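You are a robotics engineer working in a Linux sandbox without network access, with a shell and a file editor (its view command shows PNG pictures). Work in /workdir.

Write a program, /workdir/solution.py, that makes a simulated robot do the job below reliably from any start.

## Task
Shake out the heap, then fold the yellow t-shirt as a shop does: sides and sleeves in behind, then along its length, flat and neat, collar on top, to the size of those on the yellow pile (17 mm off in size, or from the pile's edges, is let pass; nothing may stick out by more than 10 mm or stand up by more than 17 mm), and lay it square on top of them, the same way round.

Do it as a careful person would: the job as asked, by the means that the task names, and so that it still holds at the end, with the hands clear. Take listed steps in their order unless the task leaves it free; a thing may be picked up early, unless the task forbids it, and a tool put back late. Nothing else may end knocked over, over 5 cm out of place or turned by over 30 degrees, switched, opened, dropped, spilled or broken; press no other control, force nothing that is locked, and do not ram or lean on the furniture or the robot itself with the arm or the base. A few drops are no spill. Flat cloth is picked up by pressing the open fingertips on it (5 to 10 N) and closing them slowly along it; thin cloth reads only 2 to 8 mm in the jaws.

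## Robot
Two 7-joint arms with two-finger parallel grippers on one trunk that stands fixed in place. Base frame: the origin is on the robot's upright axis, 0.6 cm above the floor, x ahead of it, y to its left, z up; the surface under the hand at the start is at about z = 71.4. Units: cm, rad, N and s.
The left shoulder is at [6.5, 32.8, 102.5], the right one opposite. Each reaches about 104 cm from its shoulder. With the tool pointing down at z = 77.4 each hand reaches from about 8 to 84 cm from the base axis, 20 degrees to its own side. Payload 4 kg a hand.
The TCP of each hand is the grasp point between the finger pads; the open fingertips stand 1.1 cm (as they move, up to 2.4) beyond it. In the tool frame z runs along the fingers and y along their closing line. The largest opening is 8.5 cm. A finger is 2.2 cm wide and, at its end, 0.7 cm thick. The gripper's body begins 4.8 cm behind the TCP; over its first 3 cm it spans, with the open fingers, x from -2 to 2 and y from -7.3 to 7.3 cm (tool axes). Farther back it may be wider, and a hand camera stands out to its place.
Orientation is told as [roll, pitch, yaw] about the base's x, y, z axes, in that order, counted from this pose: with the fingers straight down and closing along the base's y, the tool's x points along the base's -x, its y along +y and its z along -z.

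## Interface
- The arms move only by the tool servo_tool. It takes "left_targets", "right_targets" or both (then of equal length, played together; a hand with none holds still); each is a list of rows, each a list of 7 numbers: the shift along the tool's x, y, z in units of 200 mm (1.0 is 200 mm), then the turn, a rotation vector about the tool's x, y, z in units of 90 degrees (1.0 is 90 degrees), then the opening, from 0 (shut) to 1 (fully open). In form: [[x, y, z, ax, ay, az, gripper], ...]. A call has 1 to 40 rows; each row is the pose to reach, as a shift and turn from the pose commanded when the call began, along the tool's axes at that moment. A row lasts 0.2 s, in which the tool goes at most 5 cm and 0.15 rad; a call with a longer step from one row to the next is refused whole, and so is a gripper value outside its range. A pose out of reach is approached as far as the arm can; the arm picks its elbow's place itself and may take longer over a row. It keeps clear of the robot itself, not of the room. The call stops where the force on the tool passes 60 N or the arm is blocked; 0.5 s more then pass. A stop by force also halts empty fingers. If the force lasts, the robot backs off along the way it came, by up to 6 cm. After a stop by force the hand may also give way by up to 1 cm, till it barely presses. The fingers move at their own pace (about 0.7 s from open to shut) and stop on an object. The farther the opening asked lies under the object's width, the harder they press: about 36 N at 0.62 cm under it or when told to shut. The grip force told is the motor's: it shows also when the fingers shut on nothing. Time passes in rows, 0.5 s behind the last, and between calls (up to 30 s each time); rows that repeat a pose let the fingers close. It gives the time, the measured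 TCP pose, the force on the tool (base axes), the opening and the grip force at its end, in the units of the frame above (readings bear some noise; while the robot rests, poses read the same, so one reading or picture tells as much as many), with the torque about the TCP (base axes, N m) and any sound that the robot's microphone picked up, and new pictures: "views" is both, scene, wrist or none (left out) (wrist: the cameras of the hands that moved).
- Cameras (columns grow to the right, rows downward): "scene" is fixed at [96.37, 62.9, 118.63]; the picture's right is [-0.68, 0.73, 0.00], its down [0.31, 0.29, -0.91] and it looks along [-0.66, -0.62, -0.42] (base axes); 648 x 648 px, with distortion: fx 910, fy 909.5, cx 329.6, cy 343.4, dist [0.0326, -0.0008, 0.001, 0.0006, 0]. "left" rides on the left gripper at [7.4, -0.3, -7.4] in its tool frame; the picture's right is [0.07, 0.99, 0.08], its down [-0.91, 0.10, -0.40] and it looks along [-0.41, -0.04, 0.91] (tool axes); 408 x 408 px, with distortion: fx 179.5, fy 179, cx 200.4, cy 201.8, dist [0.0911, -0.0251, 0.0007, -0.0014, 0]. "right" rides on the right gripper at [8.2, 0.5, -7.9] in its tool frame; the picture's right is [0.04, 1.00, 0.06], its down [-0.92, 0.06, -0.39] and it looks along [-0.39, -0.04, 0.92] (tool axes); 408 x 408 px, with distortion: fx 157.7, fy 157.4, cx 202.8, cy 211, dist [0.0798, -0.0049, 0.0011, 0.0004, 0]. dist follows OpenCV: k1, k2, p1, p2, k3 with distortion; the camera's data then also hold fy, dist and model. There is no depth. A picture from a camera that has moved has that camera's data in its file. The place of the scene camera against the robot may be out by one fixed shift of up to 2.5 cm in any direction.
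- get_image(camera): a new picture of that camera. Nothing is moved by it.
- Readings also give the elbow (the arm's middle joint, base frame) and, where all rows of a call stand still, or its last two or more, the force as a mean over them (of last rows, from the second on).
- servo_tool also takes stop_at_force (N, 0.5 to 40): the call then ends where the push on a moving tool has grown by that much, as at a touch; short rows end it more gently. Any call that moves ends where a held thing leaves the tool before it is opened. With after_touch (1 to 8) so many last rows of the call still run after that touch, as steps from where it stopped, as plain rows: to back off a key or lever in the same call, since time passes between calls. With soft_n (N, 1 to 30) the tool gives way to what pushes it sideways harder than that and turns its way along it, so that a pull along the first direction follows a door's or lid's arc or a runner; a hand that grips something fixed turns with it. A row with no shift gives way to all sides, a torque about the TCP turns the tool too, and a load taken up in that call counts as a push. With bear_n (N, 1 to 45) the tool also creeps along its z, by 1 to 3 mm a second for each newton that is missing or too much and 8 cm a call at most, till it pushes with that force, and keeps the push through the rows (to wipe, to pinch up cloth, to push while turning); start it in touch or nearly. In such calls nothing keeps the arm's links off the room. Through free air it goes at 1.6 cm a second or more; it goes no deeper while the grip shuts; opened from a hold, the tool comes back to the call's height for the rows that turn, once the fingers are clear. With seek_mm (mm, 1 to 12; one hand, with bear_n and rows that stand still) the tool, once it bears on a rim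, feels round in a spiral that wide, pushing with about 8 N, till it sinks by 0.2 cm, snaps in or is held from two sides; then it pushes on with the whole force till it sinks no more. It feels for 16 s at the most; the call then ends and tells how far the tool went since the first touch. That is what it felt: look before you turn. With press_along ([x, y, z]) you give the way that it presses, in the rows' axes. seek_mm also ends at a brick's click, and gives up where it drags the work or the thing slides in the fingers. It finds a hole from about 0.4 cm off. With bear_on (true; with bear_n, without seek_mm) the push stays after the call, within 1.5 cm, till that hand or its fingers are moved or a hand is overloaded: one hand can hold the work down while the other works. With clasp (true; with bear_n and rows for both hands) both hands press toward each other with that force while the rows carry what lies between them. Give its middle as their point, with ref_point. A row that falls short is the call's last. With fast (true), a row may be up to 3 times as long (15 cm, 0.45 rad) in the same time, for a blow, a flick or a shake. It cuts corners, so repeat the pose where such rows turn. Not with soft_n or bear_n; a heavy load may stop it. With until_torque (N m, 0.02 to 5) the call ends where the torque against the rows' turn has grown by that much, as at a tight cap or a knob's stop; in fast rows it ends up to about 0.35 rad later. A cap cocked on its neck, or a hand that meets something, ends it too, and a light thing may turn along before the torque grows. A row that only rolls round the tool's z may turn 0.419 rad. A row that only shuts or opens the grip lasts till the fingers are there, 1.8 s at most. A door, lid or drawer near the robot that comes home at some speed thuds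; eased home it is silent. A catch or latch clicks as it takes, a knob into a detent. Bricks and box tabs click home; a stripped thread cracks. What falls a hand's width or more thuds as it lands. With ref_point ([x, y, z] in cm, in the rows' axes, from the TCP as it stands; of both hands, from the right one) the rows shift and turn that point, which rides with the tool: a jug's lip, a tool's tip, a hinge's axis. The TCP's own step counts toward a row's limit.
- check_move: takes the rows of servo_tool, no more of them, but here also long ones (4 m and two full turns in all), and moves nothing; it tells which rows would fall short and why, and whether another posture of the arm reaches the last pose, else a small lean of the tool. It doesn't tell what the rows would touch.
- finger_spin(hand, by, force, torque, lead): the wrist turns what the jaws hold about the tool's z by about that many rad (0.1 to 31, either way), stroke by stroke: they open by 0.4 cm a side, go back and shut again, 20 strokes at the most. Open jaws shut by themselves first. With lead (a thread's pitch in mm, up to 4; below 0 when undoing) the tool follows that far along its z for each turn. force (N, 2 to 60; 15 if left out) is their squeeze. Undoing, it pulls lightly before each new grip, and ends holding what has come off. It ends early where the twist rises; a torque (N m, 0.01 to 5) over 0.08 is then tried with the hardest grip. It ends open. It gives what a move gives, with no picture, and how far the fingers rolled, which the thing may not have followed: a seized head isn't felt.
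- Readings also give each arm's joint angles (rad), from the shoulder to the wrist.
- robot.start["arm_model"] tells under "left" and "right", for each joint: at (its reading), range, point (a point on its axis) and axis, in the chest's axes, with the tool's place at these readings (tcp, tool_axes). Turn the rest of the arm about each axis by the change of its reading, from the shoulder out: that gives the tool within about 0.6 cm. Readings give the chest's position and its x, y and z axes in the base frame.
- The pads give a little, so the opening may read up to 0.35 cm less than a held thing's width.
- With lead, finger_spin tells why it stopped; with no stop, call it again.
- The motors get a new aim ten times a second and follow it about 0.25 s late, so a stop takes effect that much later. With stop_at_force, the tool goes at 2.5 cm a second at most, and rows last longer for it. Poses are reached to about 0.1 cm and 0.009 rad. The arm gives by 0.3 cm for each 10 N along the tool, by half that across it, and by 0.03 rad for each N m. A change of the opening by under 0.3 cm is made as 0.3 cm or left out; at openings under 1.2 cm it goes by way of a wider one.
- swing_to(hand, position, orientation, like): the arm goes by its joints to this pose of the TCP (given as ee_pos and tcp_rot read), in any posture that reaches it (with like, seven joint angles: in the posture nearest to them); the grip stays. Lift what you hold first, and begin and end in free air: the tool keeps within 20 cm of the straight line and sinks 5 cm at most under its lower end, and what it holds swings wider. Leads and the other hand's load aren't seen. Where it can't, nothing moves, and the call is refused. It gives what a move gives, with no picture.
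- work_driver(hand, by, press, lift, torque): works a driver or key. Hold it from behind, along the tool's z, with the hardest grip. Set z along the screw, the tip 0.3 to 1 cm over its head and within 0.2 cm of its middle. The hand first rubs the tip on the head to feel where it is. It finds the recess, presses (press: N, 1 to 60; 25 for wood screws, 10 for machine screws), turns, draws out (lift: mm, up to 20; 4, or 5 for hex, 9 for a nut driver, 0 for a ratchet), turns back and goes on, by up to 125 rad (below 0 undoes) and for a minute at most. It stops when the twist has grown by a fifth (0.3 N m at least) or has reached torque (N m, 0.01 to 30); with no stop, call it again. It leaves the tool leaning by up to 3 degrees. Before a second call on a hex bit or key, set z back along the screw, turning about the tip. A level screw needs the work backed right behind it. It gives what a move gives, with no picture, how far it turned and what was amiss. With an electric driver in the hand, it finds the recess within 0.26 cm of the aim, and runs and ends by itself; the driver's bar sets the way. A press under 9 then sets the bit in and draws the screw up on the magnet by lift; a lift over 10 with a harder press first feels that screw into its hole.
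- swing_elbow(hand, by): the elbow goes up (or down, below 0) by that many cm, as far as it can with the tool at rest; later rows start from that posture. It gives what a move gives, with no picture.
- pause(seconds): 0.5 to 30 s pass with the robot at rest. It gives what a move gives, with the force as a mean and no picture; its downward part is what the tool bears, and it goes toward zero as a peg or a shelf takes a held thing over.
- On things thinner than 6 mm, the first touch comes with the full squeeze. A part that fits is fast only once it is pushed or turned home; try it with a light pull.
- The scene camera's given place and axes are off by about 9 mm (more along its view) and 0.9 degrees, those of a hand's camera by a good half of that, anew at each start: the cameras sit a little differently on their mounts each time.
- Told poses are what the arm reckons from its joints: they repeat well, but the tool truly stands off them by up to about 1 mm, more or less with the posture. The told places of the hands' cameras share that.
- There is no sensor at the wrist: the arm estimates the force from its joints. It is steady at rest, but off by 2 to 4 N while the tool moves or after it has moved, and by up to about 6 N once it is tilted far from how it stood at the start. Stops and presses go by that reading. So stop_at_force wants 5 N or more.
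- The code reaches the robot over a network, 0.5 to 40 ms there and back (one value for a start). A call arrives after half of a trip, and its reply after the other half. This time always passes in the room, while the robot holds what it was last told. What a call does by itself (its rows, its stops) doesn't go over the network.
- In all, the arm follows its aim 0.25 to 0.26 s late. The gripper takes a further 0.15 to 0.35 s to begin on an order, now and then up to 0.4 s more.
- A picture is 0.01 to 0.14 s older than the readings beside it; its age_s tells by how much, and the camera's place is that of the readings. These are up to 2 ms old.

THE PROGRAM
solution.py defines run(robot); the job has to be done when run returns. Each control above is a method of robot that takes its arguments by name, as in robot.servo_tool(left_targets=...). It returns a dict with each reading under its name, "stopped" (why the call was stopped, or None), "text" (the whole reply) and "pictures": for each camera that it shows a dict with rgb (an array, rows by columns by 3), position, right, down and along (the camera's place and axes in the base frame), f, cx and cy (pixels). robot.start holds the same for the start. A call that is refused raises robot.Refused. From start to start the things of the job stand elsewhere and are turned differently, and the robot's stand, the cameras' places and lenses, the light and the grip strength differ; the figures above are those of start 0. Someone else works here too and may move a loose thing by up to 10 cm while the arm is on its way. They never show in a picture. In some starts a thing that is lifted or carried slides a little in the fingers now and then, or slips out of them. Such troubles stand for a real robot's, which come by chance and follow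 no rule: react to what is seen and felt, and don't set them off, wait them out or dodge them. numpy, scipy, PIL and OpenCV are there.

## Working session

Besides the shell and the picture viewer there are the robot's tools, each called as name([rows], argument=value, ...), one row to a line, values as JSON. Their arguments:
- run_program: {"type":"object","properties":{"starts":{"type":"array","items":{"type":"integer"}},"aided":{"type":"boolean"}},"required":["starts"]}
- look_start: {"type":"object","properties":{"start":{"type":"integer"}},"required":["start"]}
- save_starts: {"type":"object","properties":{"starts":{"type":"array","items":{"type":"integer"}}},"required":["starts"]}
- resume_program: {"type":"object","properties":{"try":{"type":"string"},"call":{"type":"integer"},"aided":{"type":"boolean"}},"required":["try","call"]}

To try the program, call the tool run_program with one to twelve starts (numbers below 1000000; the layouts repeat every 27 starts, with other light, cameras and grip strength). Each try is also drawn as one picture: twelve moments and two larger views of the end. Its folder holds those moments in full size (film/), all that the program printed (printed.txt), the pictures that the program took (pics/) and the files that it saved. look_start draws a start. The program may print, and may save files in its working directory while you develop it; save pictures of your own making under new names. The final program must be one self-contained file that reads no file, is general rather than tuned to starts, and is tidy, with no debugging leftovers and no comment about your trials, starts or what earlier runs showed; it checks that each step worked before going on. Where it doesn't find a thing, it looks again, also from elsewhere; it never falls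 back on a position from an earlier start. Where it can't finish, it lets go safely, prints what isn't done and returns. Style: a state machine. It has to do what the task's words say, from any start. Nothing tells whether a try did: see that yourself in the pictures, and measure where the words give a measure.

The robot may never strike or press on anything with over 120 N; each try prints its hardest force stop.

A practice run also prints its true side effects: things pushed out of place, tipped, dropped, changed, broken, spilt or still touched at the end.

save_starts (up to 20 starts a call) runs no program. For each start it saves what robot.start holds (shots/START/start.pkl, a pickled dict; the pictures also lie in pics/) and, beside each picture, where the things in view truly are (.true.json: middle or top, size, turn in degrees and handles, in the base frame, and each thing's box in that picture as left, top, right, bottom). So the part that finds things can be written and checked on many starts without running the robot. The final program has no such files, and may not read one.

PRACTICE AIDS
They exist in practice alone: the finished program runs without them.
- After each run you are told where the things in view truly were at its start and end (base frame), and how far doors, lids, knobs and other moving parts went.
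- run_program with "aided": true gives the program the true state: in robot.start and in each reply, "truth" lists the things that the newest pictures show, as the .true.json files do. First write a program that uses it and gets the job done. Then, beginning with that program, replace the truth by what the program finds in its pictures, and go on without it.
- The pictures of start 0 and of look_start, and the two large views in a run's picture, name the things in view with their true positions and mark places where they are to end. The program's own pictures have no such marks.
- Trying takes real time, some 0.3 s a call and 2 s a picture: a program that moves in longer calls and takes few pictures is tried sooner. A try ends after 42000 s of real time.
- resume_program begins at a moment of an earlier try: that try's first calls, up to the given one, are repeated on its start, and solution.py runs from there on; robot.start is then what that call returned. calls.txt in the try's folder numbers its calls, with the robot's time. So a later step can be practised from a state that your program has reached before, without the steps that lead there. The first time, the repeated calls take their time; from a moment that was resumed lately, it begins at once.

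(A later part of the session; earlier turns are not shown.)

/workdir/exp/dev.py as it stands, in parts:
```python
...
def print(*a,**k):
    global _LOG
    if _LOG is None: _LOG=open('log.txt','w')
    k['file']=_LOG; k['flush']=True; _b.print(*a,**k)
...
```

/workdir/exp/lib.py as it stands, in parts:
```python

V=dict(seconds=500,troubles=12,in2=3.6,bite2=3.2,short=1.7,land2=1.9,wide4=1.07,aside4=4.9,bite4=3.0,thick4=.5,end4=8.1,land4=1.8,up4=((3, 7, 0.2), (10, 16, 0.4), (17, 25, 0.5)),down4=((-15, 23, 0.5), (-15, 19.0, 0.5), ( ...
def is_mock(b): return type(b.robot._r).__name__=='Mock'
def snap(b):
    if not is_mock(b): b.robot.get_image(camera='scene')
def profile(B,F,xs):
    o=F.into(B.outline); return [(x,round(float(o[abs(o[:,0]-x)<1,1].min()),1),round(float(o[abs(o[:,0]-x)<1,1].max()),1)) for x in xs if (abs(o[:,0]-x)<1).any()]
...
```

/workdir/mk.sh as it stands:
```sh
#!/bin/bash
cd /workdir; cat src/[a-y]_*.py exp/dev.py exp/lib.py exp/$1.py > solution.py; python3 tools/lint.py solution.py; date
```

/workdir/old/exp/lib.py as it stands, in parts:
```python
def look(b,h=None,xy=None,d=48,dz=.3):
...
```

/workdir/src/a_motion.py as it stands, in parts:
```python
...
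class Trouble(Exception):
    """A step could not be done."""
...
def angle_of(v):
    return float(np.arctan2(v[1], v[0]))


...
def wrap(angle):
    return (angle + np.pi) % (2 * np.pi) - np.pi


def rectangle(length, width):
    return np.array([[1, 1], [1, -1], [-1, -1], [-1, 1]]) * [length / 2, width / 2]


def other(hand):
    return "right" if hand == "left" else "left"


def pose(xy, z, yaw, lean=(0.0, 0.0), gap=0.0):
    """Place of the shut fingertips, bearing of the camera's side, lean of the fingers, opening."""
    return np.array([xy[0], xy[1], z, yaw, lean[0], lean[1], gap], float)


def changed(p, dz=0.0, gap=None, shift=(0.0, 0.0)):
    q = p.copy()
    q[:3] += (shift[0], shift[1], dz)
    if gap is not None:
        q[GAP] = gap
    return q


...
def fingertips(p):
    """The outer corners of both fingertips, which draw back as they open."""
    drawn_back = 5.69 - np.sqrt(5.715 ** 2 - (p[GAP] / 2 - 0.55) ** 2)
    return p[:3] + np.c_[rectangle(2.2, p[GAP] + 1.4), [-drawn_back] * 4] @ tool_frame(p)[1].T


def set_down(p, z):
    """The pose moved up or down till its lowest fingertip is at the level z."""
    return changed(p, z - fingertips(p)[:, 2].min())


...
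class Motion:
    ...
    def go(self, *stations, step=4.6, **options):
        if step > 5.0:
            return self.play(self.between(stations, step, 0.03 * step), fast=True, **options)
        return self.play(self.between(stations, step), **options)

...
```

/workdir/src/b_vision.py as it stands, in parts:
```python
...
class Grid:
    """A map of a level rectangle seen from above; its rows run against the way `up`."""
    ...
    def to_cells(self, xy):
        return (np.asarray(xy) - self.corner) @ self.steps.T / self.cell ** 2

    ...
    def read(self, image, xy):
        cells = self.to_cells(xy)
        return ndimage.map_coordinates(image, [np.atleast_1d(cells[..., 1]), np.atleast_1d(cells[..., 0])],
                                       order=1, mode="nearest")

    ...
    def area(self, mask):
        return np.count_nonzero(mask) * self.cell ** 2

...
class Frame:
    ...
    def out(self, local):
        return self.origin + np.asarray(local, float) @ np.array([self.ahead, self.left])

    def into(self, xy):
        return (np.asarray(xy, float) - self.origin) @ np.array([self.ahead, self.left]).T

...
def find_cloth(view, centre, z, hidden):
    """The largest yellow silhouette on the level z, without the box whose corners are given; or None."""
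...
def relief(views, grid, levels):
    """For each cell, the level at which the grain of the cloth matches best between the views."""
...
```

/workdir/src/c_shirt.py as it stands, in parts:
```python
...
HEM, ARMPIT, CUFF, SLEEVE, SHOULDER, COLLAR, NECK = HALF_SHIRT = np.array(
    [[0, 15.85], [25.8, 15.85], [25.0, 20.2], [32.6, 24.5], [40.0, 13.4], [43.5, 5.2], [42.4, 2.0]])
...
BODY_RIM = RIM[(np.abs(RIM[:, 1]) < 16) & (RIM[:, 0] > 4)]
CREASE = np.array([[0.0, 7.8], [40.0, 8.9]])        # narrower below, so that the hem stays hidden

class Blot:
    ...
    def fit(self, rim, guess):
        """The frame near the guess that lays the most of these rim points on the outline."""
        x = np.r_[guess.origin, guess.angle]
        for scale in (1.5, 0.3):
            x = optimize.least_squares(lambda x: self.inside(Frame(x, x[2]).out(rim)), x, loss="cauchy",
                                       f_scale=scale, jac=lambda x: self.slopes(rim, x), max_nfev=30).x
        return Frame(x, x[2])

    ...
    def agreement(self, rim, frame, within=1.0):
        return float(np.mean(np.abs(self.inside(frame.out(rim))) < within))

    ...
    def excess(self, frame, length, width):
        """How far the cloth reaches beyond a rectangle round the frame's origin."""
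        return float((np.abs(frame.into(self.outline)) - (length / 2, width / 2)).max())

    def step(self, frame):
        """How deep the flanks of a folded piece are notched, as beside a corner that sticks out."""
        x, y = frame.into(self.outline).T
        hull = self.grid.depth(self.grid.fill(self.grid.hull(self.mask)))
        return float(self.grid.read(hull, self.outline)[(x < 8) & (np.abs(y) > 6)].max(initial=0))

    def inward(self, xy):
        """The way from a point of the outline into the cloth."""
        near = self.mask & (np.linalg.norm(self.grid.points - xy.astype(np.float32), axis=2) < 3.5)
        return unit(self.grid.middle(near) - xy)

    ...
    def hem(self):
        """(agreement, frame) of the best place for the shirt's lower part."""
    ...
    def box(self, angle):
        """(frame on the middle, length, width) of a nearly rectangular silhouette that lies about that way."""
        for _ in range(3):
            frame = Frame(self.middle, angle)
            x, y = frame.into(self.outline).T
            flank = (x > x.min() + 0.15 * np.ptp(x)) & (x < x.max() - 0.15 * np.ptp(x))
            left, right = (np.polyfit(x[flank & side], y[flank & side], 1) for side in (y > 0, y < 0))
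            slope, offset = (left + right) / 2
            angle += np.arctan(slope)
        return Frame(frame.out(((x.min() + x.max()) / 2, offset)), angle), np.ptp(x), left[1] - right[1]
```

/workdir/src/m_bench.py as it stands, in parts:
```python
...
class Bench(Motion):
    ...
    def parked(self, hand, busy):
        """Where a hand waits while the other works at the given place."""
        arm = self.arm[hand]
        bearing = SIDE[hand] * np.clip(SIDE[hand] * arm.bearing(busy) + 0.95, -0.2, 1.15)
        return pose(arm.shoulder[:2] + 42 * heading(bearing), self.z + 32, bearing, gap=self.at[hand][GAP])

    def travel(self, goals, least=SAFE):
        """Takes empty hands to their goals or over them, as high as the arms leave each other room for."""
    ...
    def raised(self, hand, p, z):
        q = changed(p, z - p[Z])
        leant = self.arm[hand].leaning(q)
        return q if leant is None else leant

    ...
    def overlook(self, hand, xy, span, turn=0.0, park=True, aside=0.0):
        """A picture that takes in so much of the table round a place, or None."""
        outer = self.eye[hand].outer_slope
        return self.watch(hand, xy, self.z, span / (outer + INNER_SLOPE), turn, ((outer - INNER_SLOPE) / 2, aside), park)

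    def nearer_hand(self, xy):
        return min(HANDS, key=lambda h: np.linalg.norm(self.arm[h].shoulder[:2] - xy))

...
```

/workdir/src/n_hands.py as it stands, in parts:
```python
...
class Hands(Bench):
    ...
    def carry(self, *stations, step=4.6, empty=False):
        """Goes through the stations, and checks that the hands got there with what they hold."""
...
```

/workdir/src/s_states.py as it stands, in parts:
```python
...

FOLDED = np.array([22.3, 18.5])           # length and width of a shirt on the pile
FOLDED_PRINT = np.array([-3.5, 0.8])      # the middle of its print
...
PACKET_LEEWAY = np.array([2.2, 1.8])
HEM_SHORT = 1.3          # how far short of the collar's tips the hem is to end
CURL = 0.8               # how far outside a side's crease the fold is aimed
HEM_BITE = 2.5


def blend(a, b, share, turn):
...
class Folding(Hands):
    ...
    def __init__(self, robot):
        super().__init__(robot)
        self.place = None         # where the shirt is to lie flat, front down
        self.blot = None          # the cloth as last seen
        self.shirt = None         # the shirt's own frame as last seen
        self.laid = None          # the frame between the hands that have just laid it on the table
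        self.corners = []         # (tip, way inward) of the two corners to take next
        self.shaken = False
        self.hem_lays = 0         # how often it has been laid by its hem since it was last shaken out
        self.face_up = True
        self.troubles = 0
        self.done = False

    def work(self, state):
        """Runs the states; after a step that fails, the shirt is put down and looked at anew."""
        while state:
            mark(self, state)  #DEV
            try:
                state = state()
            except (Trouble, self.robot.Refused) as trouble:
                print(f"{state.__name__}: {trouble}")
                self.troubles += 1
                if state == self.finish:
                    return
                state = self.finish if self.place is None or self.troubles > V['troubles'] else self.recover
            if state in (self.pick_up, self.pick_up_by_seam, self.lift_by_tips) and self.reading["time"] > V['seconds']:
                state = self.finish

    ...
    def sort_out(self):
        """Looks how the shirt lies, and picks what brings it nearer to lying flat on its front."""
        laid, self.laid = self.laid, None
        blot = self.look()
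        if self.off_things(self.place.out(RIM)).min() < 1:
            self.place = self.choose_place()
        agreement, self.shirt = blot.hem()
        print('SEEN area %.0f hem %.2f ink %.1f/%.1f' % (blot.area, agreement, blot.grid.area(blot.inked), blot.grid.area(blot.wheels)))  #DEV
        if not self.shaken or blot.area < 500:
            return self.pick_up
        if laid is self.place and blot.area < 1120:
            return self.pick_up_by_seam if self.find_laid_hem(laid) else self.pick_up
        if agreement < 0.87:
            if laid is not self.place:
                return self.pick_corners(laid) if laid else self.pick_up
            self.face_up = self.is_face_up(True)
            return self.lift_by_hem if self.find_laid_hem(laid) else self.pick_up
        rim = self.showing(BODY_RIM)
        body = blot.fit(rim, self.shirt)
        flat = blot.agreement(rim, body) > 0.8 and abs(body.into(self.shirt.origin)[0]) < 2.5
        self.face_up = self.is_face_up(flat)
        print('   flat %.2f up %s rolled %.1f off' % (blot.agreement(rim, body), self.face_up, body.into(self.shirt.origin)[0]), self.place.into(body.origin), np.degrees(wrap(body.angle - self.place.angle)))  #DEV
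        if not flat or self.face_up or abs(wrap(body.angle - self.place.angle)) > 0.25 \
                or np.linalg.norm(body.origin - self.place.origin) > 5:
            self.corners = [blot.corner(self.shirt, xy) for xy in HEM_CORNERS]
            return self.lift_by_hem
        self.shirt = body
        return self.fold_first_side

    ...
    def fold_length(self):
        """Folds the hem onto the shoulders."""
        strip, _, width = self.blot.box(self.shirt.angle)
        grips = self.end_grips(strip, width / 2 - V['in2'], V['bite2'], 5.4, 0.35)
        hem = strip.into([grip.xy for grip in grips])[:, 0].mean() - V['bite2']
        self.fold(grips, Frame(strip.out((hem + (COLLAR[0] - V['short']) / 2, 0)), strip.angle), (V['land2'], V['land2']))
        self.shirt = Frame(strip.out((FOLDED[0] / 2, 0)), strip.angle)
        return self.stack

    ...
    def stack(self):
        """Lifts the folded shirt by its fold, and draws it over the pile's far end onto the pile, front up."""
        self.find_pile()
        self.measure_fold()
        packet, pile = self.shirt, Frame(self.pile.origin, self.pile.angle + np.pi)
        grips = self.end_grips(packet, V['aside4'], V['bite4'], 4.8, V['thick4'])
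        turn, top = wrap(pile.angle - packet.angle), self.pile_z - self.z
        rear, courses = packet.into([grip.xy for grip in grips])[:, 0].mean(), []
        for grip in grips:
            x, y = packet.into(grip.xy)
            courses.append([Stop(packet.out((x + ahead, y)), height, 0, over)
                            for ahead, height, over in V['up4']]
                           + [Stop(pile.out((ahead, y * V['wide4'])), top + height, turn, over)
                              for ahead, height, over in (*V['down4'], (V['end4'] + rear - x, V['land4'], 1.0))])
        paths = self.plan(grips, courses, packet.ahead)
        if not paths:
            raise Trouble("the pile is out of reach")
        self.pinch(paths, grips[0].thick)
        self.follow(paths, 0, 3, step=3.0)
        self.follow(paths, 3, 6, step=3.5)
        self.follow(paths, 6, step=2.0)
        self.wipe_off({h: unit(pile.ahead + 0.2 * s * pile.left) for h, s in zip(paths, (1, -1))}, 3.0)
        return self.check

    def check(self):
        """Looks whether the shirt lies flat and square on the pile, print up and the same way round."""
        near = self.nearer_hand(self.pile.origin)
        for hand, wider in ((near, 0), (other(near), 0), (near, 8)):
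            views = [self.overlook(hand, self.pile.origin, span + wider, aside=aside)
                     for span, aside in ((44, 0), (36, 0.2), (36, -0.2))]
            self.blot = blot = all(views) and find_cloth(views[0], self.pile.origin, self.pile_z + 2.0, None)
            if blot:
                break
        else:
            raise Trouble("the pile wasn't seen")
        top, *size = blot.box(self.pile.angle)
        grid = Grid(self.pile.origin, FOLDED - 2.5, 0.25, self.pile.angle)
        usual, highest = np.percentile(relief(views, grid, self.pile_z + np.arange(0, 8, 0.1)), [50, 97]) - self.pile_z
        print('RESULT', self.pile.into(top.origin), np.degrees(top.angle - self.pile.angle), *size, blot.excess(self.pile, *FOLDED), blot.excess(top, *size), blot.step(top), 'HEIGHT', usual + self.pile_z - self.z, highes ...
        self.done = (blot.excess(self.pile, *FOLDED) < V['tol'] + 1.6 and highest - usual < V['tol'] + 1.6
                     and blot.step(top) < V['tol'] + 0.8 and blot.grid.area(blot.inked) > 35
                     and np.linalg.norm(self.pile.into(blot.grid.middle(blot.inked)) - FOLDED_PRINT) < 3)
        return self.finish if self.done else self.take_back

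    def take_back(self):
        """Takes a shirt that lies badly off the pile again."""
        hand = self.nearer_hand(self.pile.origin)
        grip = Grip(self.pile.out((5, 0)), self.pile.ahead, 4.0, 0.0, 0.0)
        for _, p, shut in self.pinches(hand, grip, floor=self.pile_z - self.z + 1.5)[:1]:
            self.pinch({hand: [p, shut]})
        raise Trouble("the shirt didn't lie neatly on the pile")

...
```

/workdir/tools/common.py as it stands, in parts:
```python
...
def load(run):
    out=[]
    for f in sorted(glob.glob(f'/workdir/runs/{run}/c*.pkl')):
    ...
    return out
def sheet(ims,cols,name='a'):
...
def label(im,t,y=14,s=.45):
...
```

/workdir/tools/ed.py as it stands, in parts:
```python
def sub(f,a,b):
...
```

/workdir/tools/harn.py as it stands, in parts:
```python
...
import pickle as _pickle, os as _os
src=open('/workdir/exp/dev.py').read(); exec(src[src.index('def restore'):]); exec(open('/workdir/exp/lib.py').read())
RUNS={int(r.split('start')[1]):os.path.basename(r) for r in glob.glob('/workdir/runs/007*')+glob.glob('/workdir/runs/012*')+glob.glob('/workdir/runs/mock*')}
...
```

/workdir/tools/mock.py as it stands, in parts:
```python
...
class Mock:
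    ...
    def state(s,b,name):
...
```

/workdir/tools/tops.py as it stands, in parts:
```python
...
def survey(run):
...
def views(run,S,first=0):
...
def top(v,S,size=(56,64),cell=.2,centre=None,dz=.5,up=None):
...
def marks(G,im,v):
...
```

View /workdir/view/a.png

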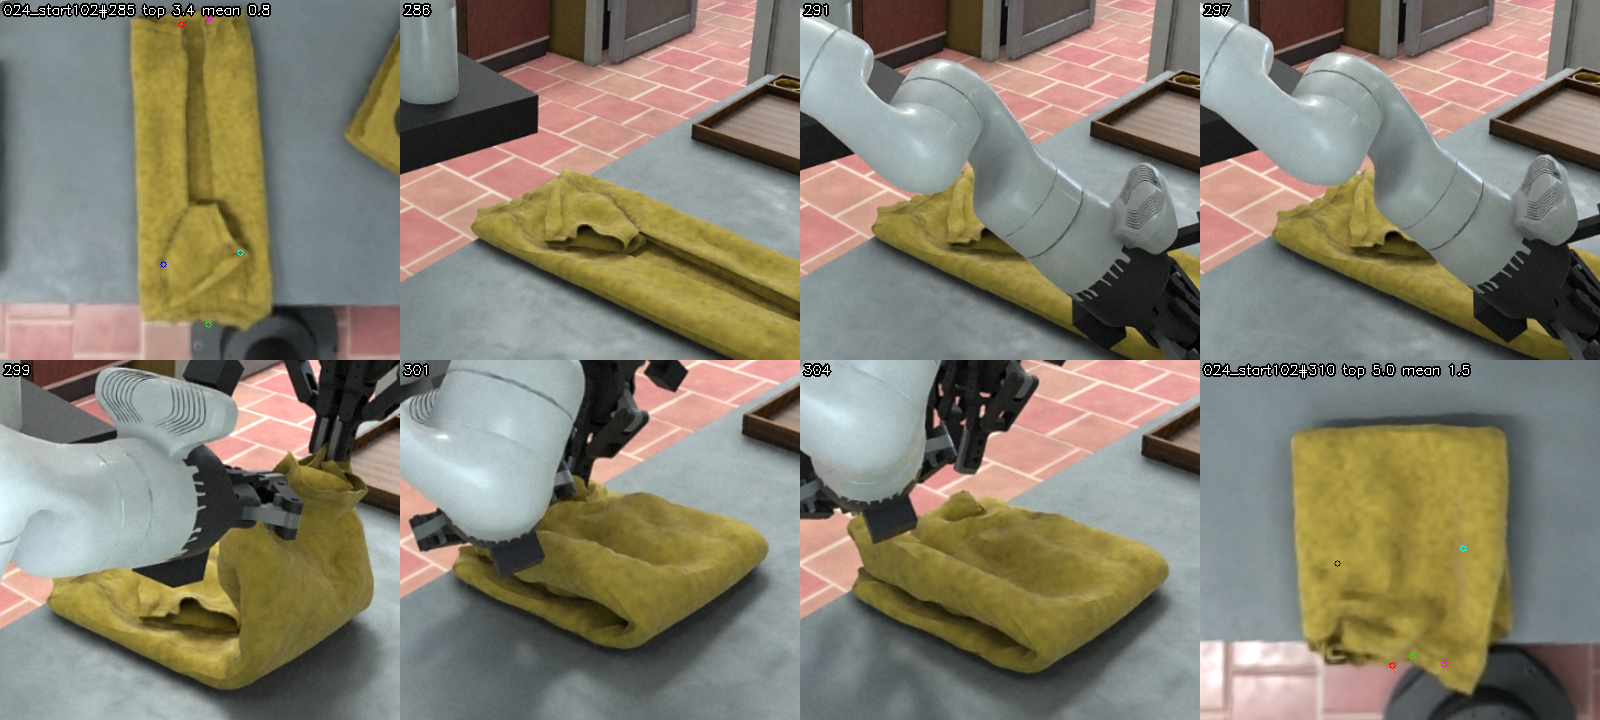

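```bash
cd /workdir && cat tools/tops.py | head -50; cat > tools/packets.py <<'E'
exec(open('/workdir/tools/harn.py').read())
import re
T=[]
for f in sorted(sum((glob.glob(f'/workdir/runs/{r}*/log.txt') for r in sys.argv[1:]),[])):
    run=f.split('/')[-2]; txt=open(f).read()
    for m in re.finditer(r'PACKET (\S+) (\S+) (\S+)',txt):
        n=int(re.findall(r"#(\d+) get_image  \{'camera': '[lr]",txt[:m.start()])[-1])
        S=survey(run); v=next(views(run,S,n)); B=find_cloth(v,v.position[:2],S['z']+1.5,np.c_[np.tile(S['P'].out(rectangle(24,20)),(2,1)),[S['z']]*4+[S['pile_z']]*4])
        G,im=top(v,S,(30,26),.1,B.middle,1.5); marks(G,im,v)
        cv2.polylines(im,[G.to_cells(B.outline).round().astype('i4')],True,(0,0,255),1)
        T.append(label(im,'%s #%d %.1fx%.1f ex %.1f'%(run[1:3]+'_'+run[9:],n,*map(float,m.groups()))))
sheet(T,6)
E
python3 tools/packets.py 024
```

```text
exec(open('/workdir/tools/common.py').read())
def survey(run):
    S=pickle.load(open(f'/workdir/runs/{run}/survey.pkl','rb')); eyes={}
    for h in HANDS:
        eyes[h]=Eye(); vars(eyes[h]).update(S['eye'][h])
    S['eyes']=eyes; S['E']=Frame(S['edge']['origin'],S['edge']['angle']); S['P']=Frame(S['pile']['origin'],S['pile']['angle'])
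    return S
def views(run,S,first=0):
    for d in load(run):
        if d['n']<first: continue
        for h,p in d['pictures'].items():
            if h=='scene': continue
            ax=Rotation.from_euler('xyz',d['state'][h+'_tcp_rot']).as_matrix()*[-1,1,-1]
            v=View(p,S['eyes'][h],ax); v.n=d['n']; v.hand=h; v.truth=next((t for t in d['truth'] or [] if t['name']=='yellow t-shirt'),None); v.state=d['state']
            yield v
def top(v,S,size=(56,64),cell=.2,centre=None,dz=.5,up=None):
    G=Grid(S['centre'] if centre is None else centre,size,cell,S['E'].angle if up is None else up)
    im,=G.draw(v,S['z']+dz,v.rgb); im=np.ascontiguousarray(im)
    g=im[im.sum(2)>0].mean(); im=np.clip(im*(125/g),0,255).astype('u1')
    return G,im
def marks(G,im,v):
    if v.truth:
        for k,c in enumerate(v.truth['own_corners']+[v.truth['neck']]):
            cv2.circle(im,tuple(np.round(G.to_cells(c[:2])).astype(int)),3,[(255,0,0),(255,0,255),(0,0,255),(0,255,255),(0,255,0)][k],1)
```

View /workdir/view/a.png

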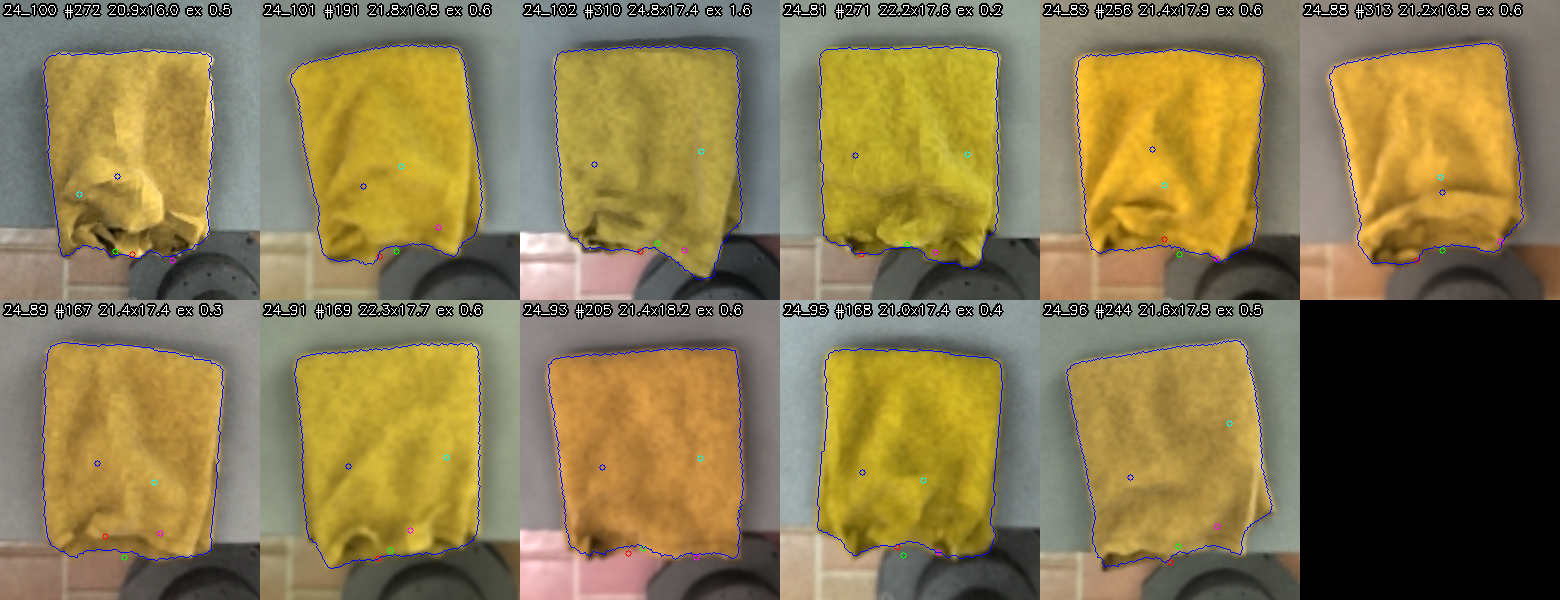

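```bash
cd /workdir && cat > tools/packets.py <<'E'
exec(open('/workdir/tools/harn.py').read())
import re
T=[]
for f in sorted(sum((glob.glob(f'/workdir/runs/{r}*/log.txt') for r in sys.argv[1:]),[])):
    run=f.split('/')[-2]; txt=open(f).read()
    for m in re.finditer(r'PACKET (\S+) (\S+) (\S+)',txt):
        S=survey(run); hid=np.c_[np.tile(S['P'].out(rectangle(24,20)),(2,1)),[S['z']]*4+[S['pile_z']]*4]
        def at(pos,h):
            n=int(re.findall(r"#(\d+) get_image  \{'camera': '[lr]",txt[:pos])[-1]); v=next(views(run,S,n)); return v,find_cloth(v,S['centre'],S['z']+h,hid)
        k=txt.rfind('STRIP',0,m.start()); v,B=at(m.start(),1.5); v0,B0=at(k,.9)
        F,l0,w0=B0.box(S['E'].angle+np.pi); F1,*size=B.box(F.angle)
        G,im=top(v,S,(28,26),.1,F.out((11,0)),2.0,F.angle+np.pi); marks(G,im,v)
        cv2.polylines(im,[G.to_cells(B0.outline).round().astype('i4')],True,(0,0,255),1)
        P=re.search(r'PLAN.*',txt[k:])[0]; A=[np.array(eval(a)) for a in re.findall(r'array\((.*?)\)',P)]
        im=label(im,'%s %.1fx%.1f ex %.1f'%(run[1:3]+'_'+run[9:],*size,B.excess(F1,*size)))
        T.append(label(im,'L%.1f t%.1f  R%.1f t%.1f'%(np.hypot(*A[3][4:]),A[5][0]-A[3][3],np.hypot(*A[0][4:]),A[2][0]-A[0][3]),270))
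sheet(T,6)
E
python3 tools/packets.py 024 023
```

```text
(no output)
```

View /workdir/view/a.png

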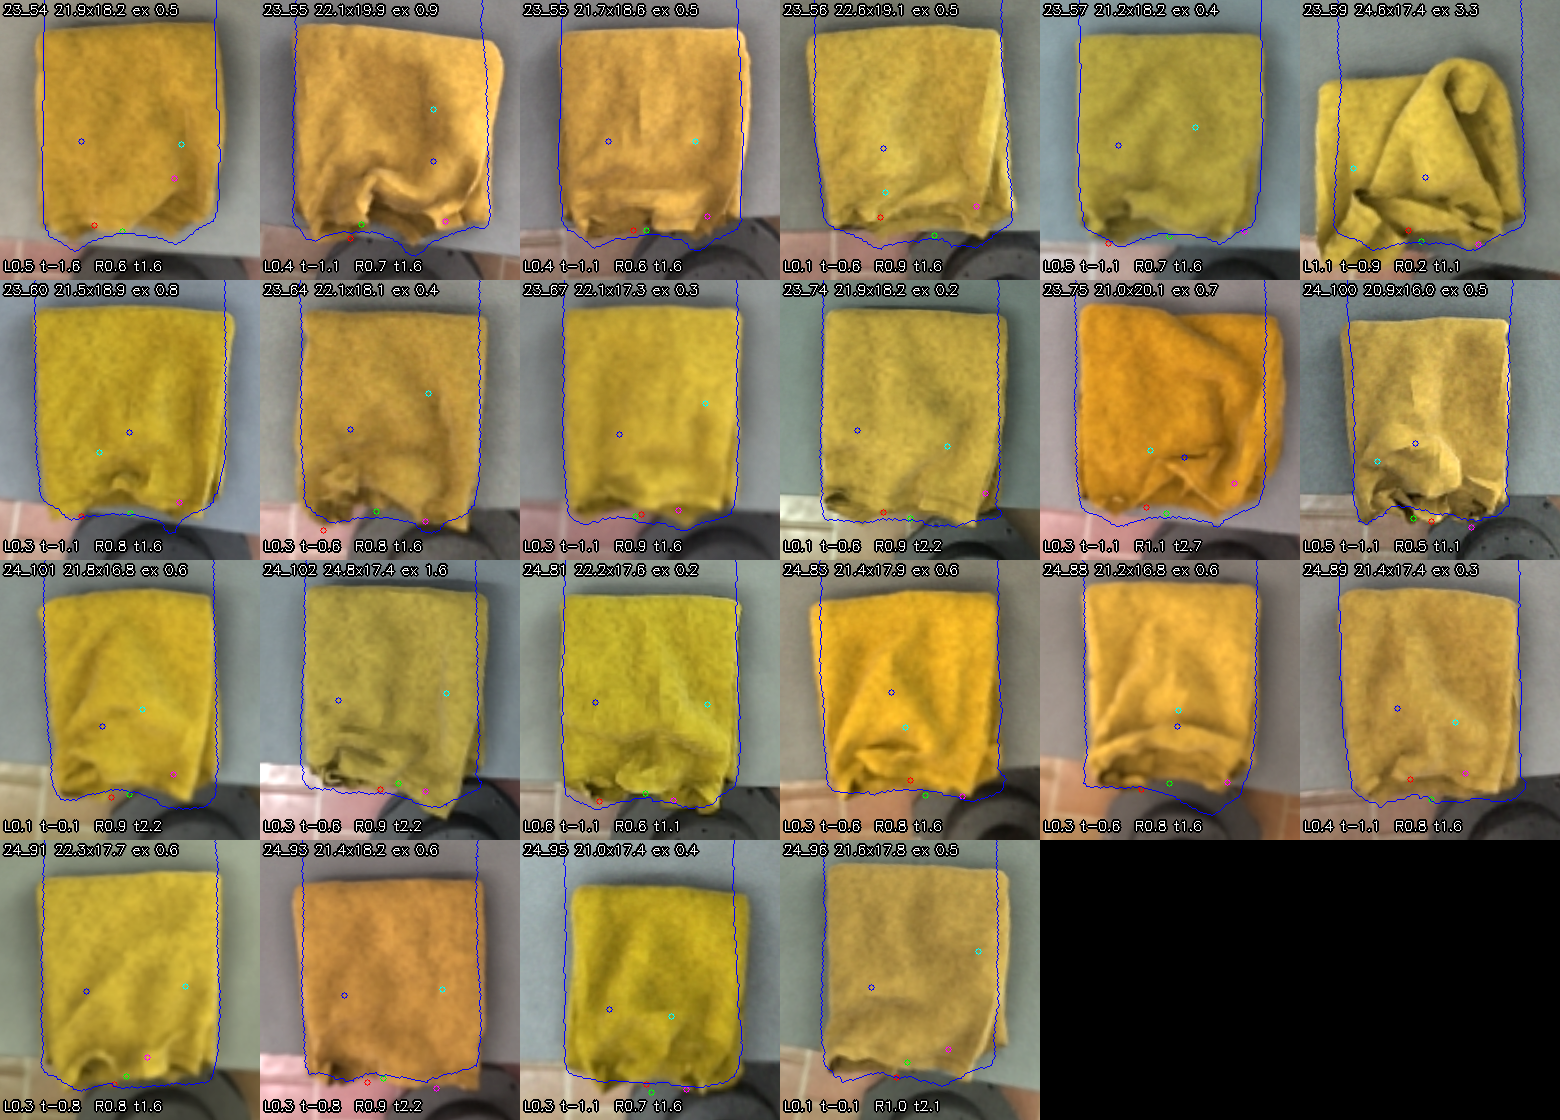

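```bash
cd /workdir && cat > /tmp/t.py <<'E'
exec(open('/workdir/tools/harn.py').read())
import re
first=True
for f in sorted(glob.glob('/workdir/runs/02[34]*/log.txt')):
    run=f.split('/')[-2]; txt=open(f).read()
    for n in re.findall(r'STATE check (\d+)',txt):
        S=survey(run); v=next(views(run,S,int(n)+1)); P=S['P']
        d=pickle.load(open(f'/workdir/runs/{run}/c{v.n:03d}.pkl','rb'))
        if first: print(*d['truth'],sep='\n'); first=False
        B=find_cloth(v,P.origin,S['pile_z']+2,None); o=P.into(B.outline)
        pt=[t for t in d['truth'] if 'pile' in t['name'] and 'yellow' in t['name']]
        print(run,P.into(np.array(v.truth['corners'])[:,:2]).round(1).tolist(),'sil',o.min(0),o.max(0),[(P.into(t[k][:2]).round(1).tolist()) for t in pt for k in t if k in('middle','top','centre')],round(S['pile_z']-S['z'],2))
E
python3 /tmp/t.py
```

```text
{'name': 'yellow t-shirt', 'centre': [70.8, -28.9, 77.0], 'corners': [[60.7, -36.8, 77.3], [81.3, -37.8, 76.4], [82.6, -20.4, 76.2], [61.2, -20.3, 76.9]], 'top_z': 79.1, 'own_corners': [[79.4, -26.6, 76.6], [77.3, -39.4, 75.8], [75.7, -24.5, 78.4], [74.5, -34.1, 76.8]], 'lies_open': 0.28, 'neck': [82.4, -28.0, 75.7]}
{'name': 'folded yellow t-shirt', 'centre': [71.9, -29.6, 74.5], 'size': [18.9, 22.9, 2.1], 'yaw': -91.0, 'tilt': 0, 'foot_top_z': [73.5, 75.5]}
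{'name': 'folded yellow t-shirt', 'centre': [72.0, -29.0, 72.4], 'size': [18.9, 22.9, 2.1], 'yaw': -94.0, 'tilt': 0, 'foot_top_z': [71.1, 73.6]}
{'name': 'welcome tray', 'centre': [67.3, 55.0, 72.6], 'size': [27.4, 28.4, 2.4], 'yaw': -96.0, 'tilt': 0, 'foot_top_z': [71.4, 73.8]}
023_start54 [[-11.0, -7.5], [9.7, -8.2], [10.7, 9.2], [-10.7, 9.0]] sil [-11.77 -10.17] [11.51 10.1 ] [] 3.92
023_start55 [[-11.8, -7.3], [8.3, -9.5], [9.6, 8.2], [-9.8, 9.3]] sil [-12.31 -10.98] [10.82  9.52] [] 3.76
023_start56 [[-11.3, -8.7], [9.2, -10.1], [8.8, 8.4], [-11.4, 7.8]] sil [-11.9  -10.24] [11.33  9.56] [] 3.6
023_start57 [[-11.7, -8.2], [8.0, -8.9], [8.5, 9.3], [-11.4, 8.9]] sil [-12.8   -9.95] [10.66 10.46] [] 3.19
023_start60 [[8.5, -10.0], [8.2, 9.8], [-10.4, 9.1], [-10.8, -9.4]] sil [-11.81  -9.85] [11.12  9.55] [] 3.33
023_start64 [[-11.2, -7.6], [8.4, -8.9], [8.5, 9.5], [-11.9, 8.3]] sil [-12.8   -9.17] [10.34 10.42] [] 3.72
023_start67 [[-11.6, -7.5], [8.8, -9.5], [9.3, 9.5], [-11.5, 7.9]] sil [-12.  -10.1] [11.02 10.58] [] 3.8
023_start74 [[8.2, -10.3], [9.4, 9.1], [-11.1, 8.3], [-11.2, -7.8]] sil [-11.99 -10.59] [10.87  9.94] [] 3.61
024_start100 [[8.3, -8.9], [12.1, 5.4], [-9.4, 8.4], [-11.3, -7.6]] sil [-11.96  -9.4 ] [11.72  8.97] [] 3.53
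024_start101 [[8.8, -9.3], [10.9, 6.9], [-10.7, 7.7], [-10.4, -7.7]] sil [-11.53  -9.88] [11.18  8.69] [] 3.66
024_start81 [[-10.7, -8.8], [8.9, -10.0], [9.6, 8.4], [-10.7, 8.6]] sil [-11.46  -9.73] [11.34  9.25] [] 3.53
024_start83 [[-10.1, -9.0], [9.6, -8.2], [9.2, 8.6], [-10.9, 9.1]] sil [-11.48  -9.89] [11.16 10.41] [] 3.73
024_start88 [[7.3, -9.8], [8.9, 9.7], [-10.8, 7.8], [-10.8, -8.3]] sil [-11.61 -10.01] [10.71  9.68] [] 3.5
024_start89 [[9.7, -8.8], [9.9, 7.9], [-11.7, 7.5], [-10.5, -8.9]] sil [-12.44  -9.81] [11.41  9.63] [] 3.34
024_start91 [[-10.4, -8.0], [10.3, -8.7], [9.7, 9.3], [-9.4, 8.7]] sil [-11.22  -9.24] [11.89  9.76] [] 3.78
024_start93 [[9.2, -10.9], [9.6, 10.1], [-10.3, 9.0], [-10.0, -8.8]] sil [-11.46 -11.21] [11.34 10.22] [] 3.49
024_start95 [[9.2, -8.8], [9.2, 9.8], [-10.1, 9.2], [-10.9, -7.7]] sil [-11.57  -9.38] [11.52 10.05] [] 3.76
024_start96 [[7.9, -9.1], [8.2, 11.2], [-10.7, 8.7], [-10.5, -7.6]] sil [-11.66  -9.53] [10.78 10.78] [] 3.69
```

```bash
cd /workdir && cat > /tmp/t.py <<'E'
exec(open('/workdir/tools/harn.py').read())
import re
T=[]
for f in sorted(glob.glob('/workdir/runs/02[34]*/log.txt')+glob.glob('/workdir/runs/019*/log.txt')):
    run=f.split('/')[-2]; txt=open(f).read()
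    for m in re.finditer(r'STATE fold_first_side (\d+)',txt):
        S=survey(run); v=next(views(run,S,int(m[1])-1)); hid=np.c_[np.tile(S['P'].out(rectangle(24,20)),(2,1)),[S['z']]*4+[S['pile_z']]*4]
        B=find_cloth(v,S['centre'],S['z']+.3,hid); a,F=B.hem(); F=B.fit(BODY_RIM,F); y=F.into(B.outline)[:,1]
        r=re.search(r'^(RESULT.*|[a-z_]+: .*)',txt[m.end():],re.M)
        d=pickle.load(open(f'/workdir/runs/{run}/c{v.n:03d}.pkl','rb'))
        G,im=top(v,S,(50,54),.25,F.out((22,0)),.3,F.angle+np.pi); marks(G,im,v)
        im=label(im,'%s %.1f %.1f'%(run[1:3]+'_'+run[9:],-y.min(),y.max())); T.append((min(-y.min(),y.max()),label(im,r[0][:22] if r and r[0][0]!='R' else 'stacked',190)))
        print(run,{tuple(t['size']) for t in d['truth'] or [] if 'folded' in t['name']})
sheet([t[1] for t in sorted(T,key=lambda t:t[0])[:21]],7)
E
python3 /tmp/t.py | cut -d' ' -f2- | sort | uniq -c
```

```text
     20 set()
     16 {(18.9, 22.9, 2.1)}
```

View /workdir/view/a.png

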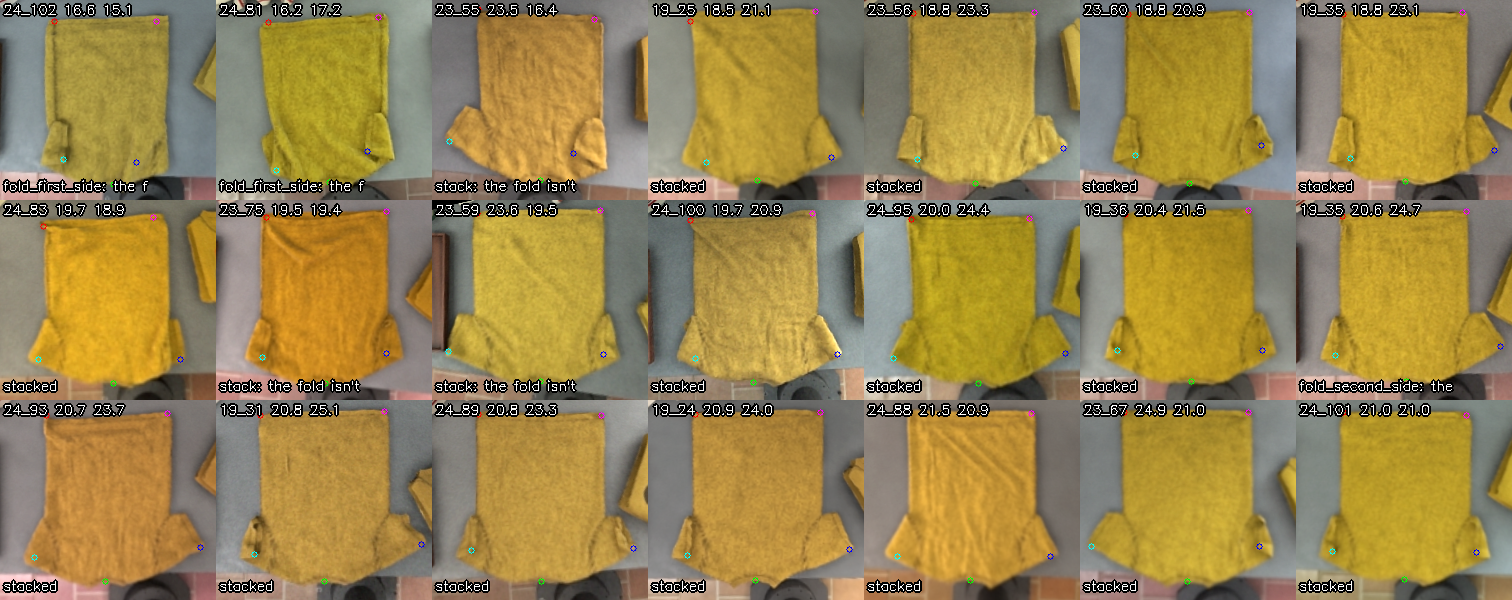

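```bash
cd /workdir && cat tools/ed.py; cat > /tmp/e.py <<'E'
exec(open('/workdir/tools/ed.py').read())
sub(C,"flank = (x > x.min() + 0.15 * np.ptp(x)) & (x < x.max() - 0.15 * np.ptp(x))","flank = np.abs(x) < 0.32 * np.ptp(x)")
sub(C,"[[0.0, 7.8], [40.0, 8.9]]","[[0.0, 7.6], [40.0, 9.0]]")
s=open(C).read(); a=s.index("    def step(self, frame):"); b=s.index("    def inward(self, xy):")
open(C,'w').write(s[:a]+s[b:])
sub(C,'''        """How far the cloth reaches beyond a rectangle round the frame's origin."""
        return float((np.abs(frame.into(self.outline)) - (length / 2, width / 2)).max())
''','''        """How far the cloth reaches beyond a rectangle round the frame's origin."""
        return float((np.abs(frame.into(self.outline)) - (length / 2, width / 2)).max())

    def wings(self, frame):
        """How far the cloth reaches from the frame's middle line on its narrower side."""
        y = frame.into(self.outline)[:, 1]
        return min(y.max(), -y.min())
''')
sub(S,"FOLDED = np.array([22.3, 18.5]) ","FOLDED = np.array([22.9, 18.7]) ")
sub(S,"HEM_SHORT = 1.3          # how far short of the collar's tips the hem is to end\n","HEM_SHORT = 2.3          # how far short of the collar's tips the hem is to end\n")
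sub(S,"(COLLAR[0] - V['short'])","(COLLAR[0] - HEM_SHORT)")
sub(S,"HEM_BITE = 2.5\n","""HEM_BITE = 2.5
OFF_SIZE, STICK_OUT, STAND_UP = 1.7, 1.0, 1.7       # what the task lets pass
""")
sub(S,"        self.troubles = 0\n","        self.tucks = 0            # how often it has been tucked in on the pile\n        self.troubles = 0\n")
sub(S,'''            except (Trouble, self.robot.Refused) as trouble:
                print(f"{state.__name__}: {trouble}")
''','''            except Exception as trouble:
                print(f"{state.__name__}: {trouble}")
                if not isinstance(trouble, Trouble): print(_tb.format_exc())  #DEV
''')
sub(S,"state = self.finish if self.place is None or self.troubles > V['troubles'] else self.recover","state = self.finish if self.troubles > V['troubles'] else self.recover if self.place else self.survey")
sub(S,'''        laid, self.laid = self.laid, None
        blot = self.look()
        if self.off''','''        laid, self.laid = self.laid, None
        try:
            blot = self.look()
        except Trouble:
            return self.check
        if self.off''')
sub(S,'''        if not flat or self.face_up or abs(wrap(body.angle - self.place.angle)) > 0.25 \\
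                or np.linalg.norm(body.origin - self.place.origin) > 5:''','''        placed = abs(wrap(body.angle - self.place.angle)) < 0.25 and np.linalg.norm(body.origin - self.place.origin) < 5
        if self.face_up or not flat or not placed or blot.wings(body) < 18:''')
sub(S,"print('   flat %.2f up %s rolled %.1f off' % (blot.agreement(rim, body), self.face_up,","print('   flat %.2f wings %.1f up %s rolled %.1f off' % (blot.agreement(rim, body), blot.wings(body), self.face_up,")
sub(S,'''3.0)
        return self.check
''','''3.0)
        self.tucks = 0
        return self.check
''')
s=open(S).read(); a=s.index("    def check(self):"); b=s.index("    def take_back(self):")
open(S,'w').write(s[:a]+'''    def look_at_pile(self):
        """Finds the outline of the pile with what lies on it; gives the heights of that over the pile."""
        near = self.nearer_hand(self.pile.origin)
        for hand, wider in ((near, 0), (other(near), 0), (near, 8)):
            views = [self.overlook(hand, self.pile.origin, span + wider, aside=aside)
                     for span, aside in ((44, 0), (36, 0.2), (36, -0.2))]
            self.blot = all(views) and find_cloth(views[0], self.pile.origin, self.pile_z + 2.0, None)
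            if self.blot:
                grid = Grid(self.pile.origin, FOLDED - 3, 0.25, self.pile.angle)
                return relief(views, grid, self.pile_z + np.arange(0, 8, 0.1)) - self.pile_z
        raise Trouble("the pile wasn't seen")

    def check(self):
        """Looks whether the shirt lies flat and square on the pile, print up and the same way round.

        While there is time to do it better, only a part of the task's tolerances is let pass.
        """
        usual, highest = np.percentile(self.look_at_pile(), [50, 97])
        if highest < 1.5:
            raise Trouble("the shirt wasn't seen")
        blot, share = self.blot, 0.75 if self.reading["time"] < V['patience'] else 0.95
        self.shirt, *size = blot.box(self.pile.angle)
        print('RESULT', self.pile.into(self.shirt.origin), np.degrees(self.shirt.angle - self.pile.angle), *size, blot.excess(self.pile, *FOLDED), blot.excess(self.shirt, *size), 'HEIGHT', usual + self.pile_z - self.z, highest + self.pile_z - self.z, blot.grid.area(blot.inked), blot.inked.any() and self.pile.into(blot.grid.middle(blot.inked)), profile(blot, self.pile, (-8, -4, 0, 4, 8)))  #DEV
        if blot.grid.area(blot.inked) < 35 or highest - usual > share * STAND_UP \\
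                or np.linalg.norm(self.pile.into(blot.grid.middle(blot.inked)) - FOLDED_PRINT) > 3:
            return self.take_back
        if self.tucks < 3 and 0.5 < blot.excess(self.shirt, size[0], min(size[1], FOLDED[1])) < 3:
            return self.tuck_in
        self.done = (max(*np.abs(size - FOLDED), blot.excess(self.pile, *FOLDED)) < share * OFF_SIZE
                     and blot.excess(self.shirt, *size) < share * STICK_OUT)
        return self.finish if self.done else self.take_back

    def tuck_in(self):
        """Pushes the part of a flank that sticks out most under the top layer, with the sides of the fingertips."""
        top, _, width = self.blot.box(self.pile.angle)
        x, y = max(top.into(self.blot.outline), key=lambda xy: abs(xy[1]))
        outward, hand = np.sign(y) * top.left, self.nearer_hand(top.origin)
        middle = top.out((np.clip(x, -8, 7), 0))
        bearing = self.arm[hand].bearing(middle)
        yaw = bearing + wrap(2 * (angle_of(outward) - bearing)) / 2
        outer, inner = (set_down(self.raised(hand, pose(middle + aside * outward, 0, yaw, -0.35 * outward, 2.6),
                                             self.pile_z + 0.8), self.pile_z + 0.8)
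                        for aside in (abs(y) + 2.5, min(width, FOLDED[1]) / 2 + V['tuck']))
        print('TUCK', x, y, outer, inner)  #DEV
        self.travel({hand: outer, other(hand): self.parked(other(hand), middle)})
        self.carry({hand: changed(outer, 3)}, {hand: outer, "step": 1.5}, {hand: inner, "step": 0.7}, empty=True)
        snap(self)  #DEV
        self.go({hand: outer, "step": 1.5}, {hand: changed(outer, 5)})
        self.tucks += 1
        return self.check

'''+s[b:])
sub(S,"(self.pick_up, self.pick_up_by_seam, self.lift_by_tips) and","(self.pick_up, self.pick_up_by_seam, self.lift_by_tips, self.take_back) and")
sub('/workdir/exp/lib.py',"seconds=500,","seconds=500,patience=1200,tuck=0.2,")
E
python3 /tmp/e.py; ./mk.sh f2; cat tools/story.py
```

```text
def sub(f,a,b):
    s=open(f).read(); assert s.count(a)==1,(f,a,s.count(a)); open(f,'w').write(s.replace(a,b))
def between(f,a,b,new):
    s=open(f).read(); i=s.index(a); j=s.index(b,i) if b else len(s); open(f,'w').write(s[:i]+new+s[j:])
A,B,C,M,N,S=['/workdir/src/'+n+'.py' for n in 'a_motion b_vision c_shirt m_bench n_hands s_states'.split()]
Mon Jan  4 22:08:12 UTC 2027
import sys,glob,re
for f in sorted(glob.glob(f'/workdir/runs/{sys.argv[1]}*/log.txt'),key=lambda f:int(f.split('start')[1].split('/')[0])):
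    out=[]
    for l in open(f):
        l=l.rstrip()
        if l.startswith(('   #','      truth','  {','centre','PLAN','SIDEWAYS')): continue
        l=re.sub(r'-?\d+\.\d{3,}',lambda m:'%.1f'%float(m.group()),l); l=re.sub(r'\s+',' ',l).replace('STATE ','>').replace('SEEN area','').replace('sort_out','')
        out.append(l.strip())
    print(f.split('/')[-2][4:],' '.join(out[1:])); print()
```

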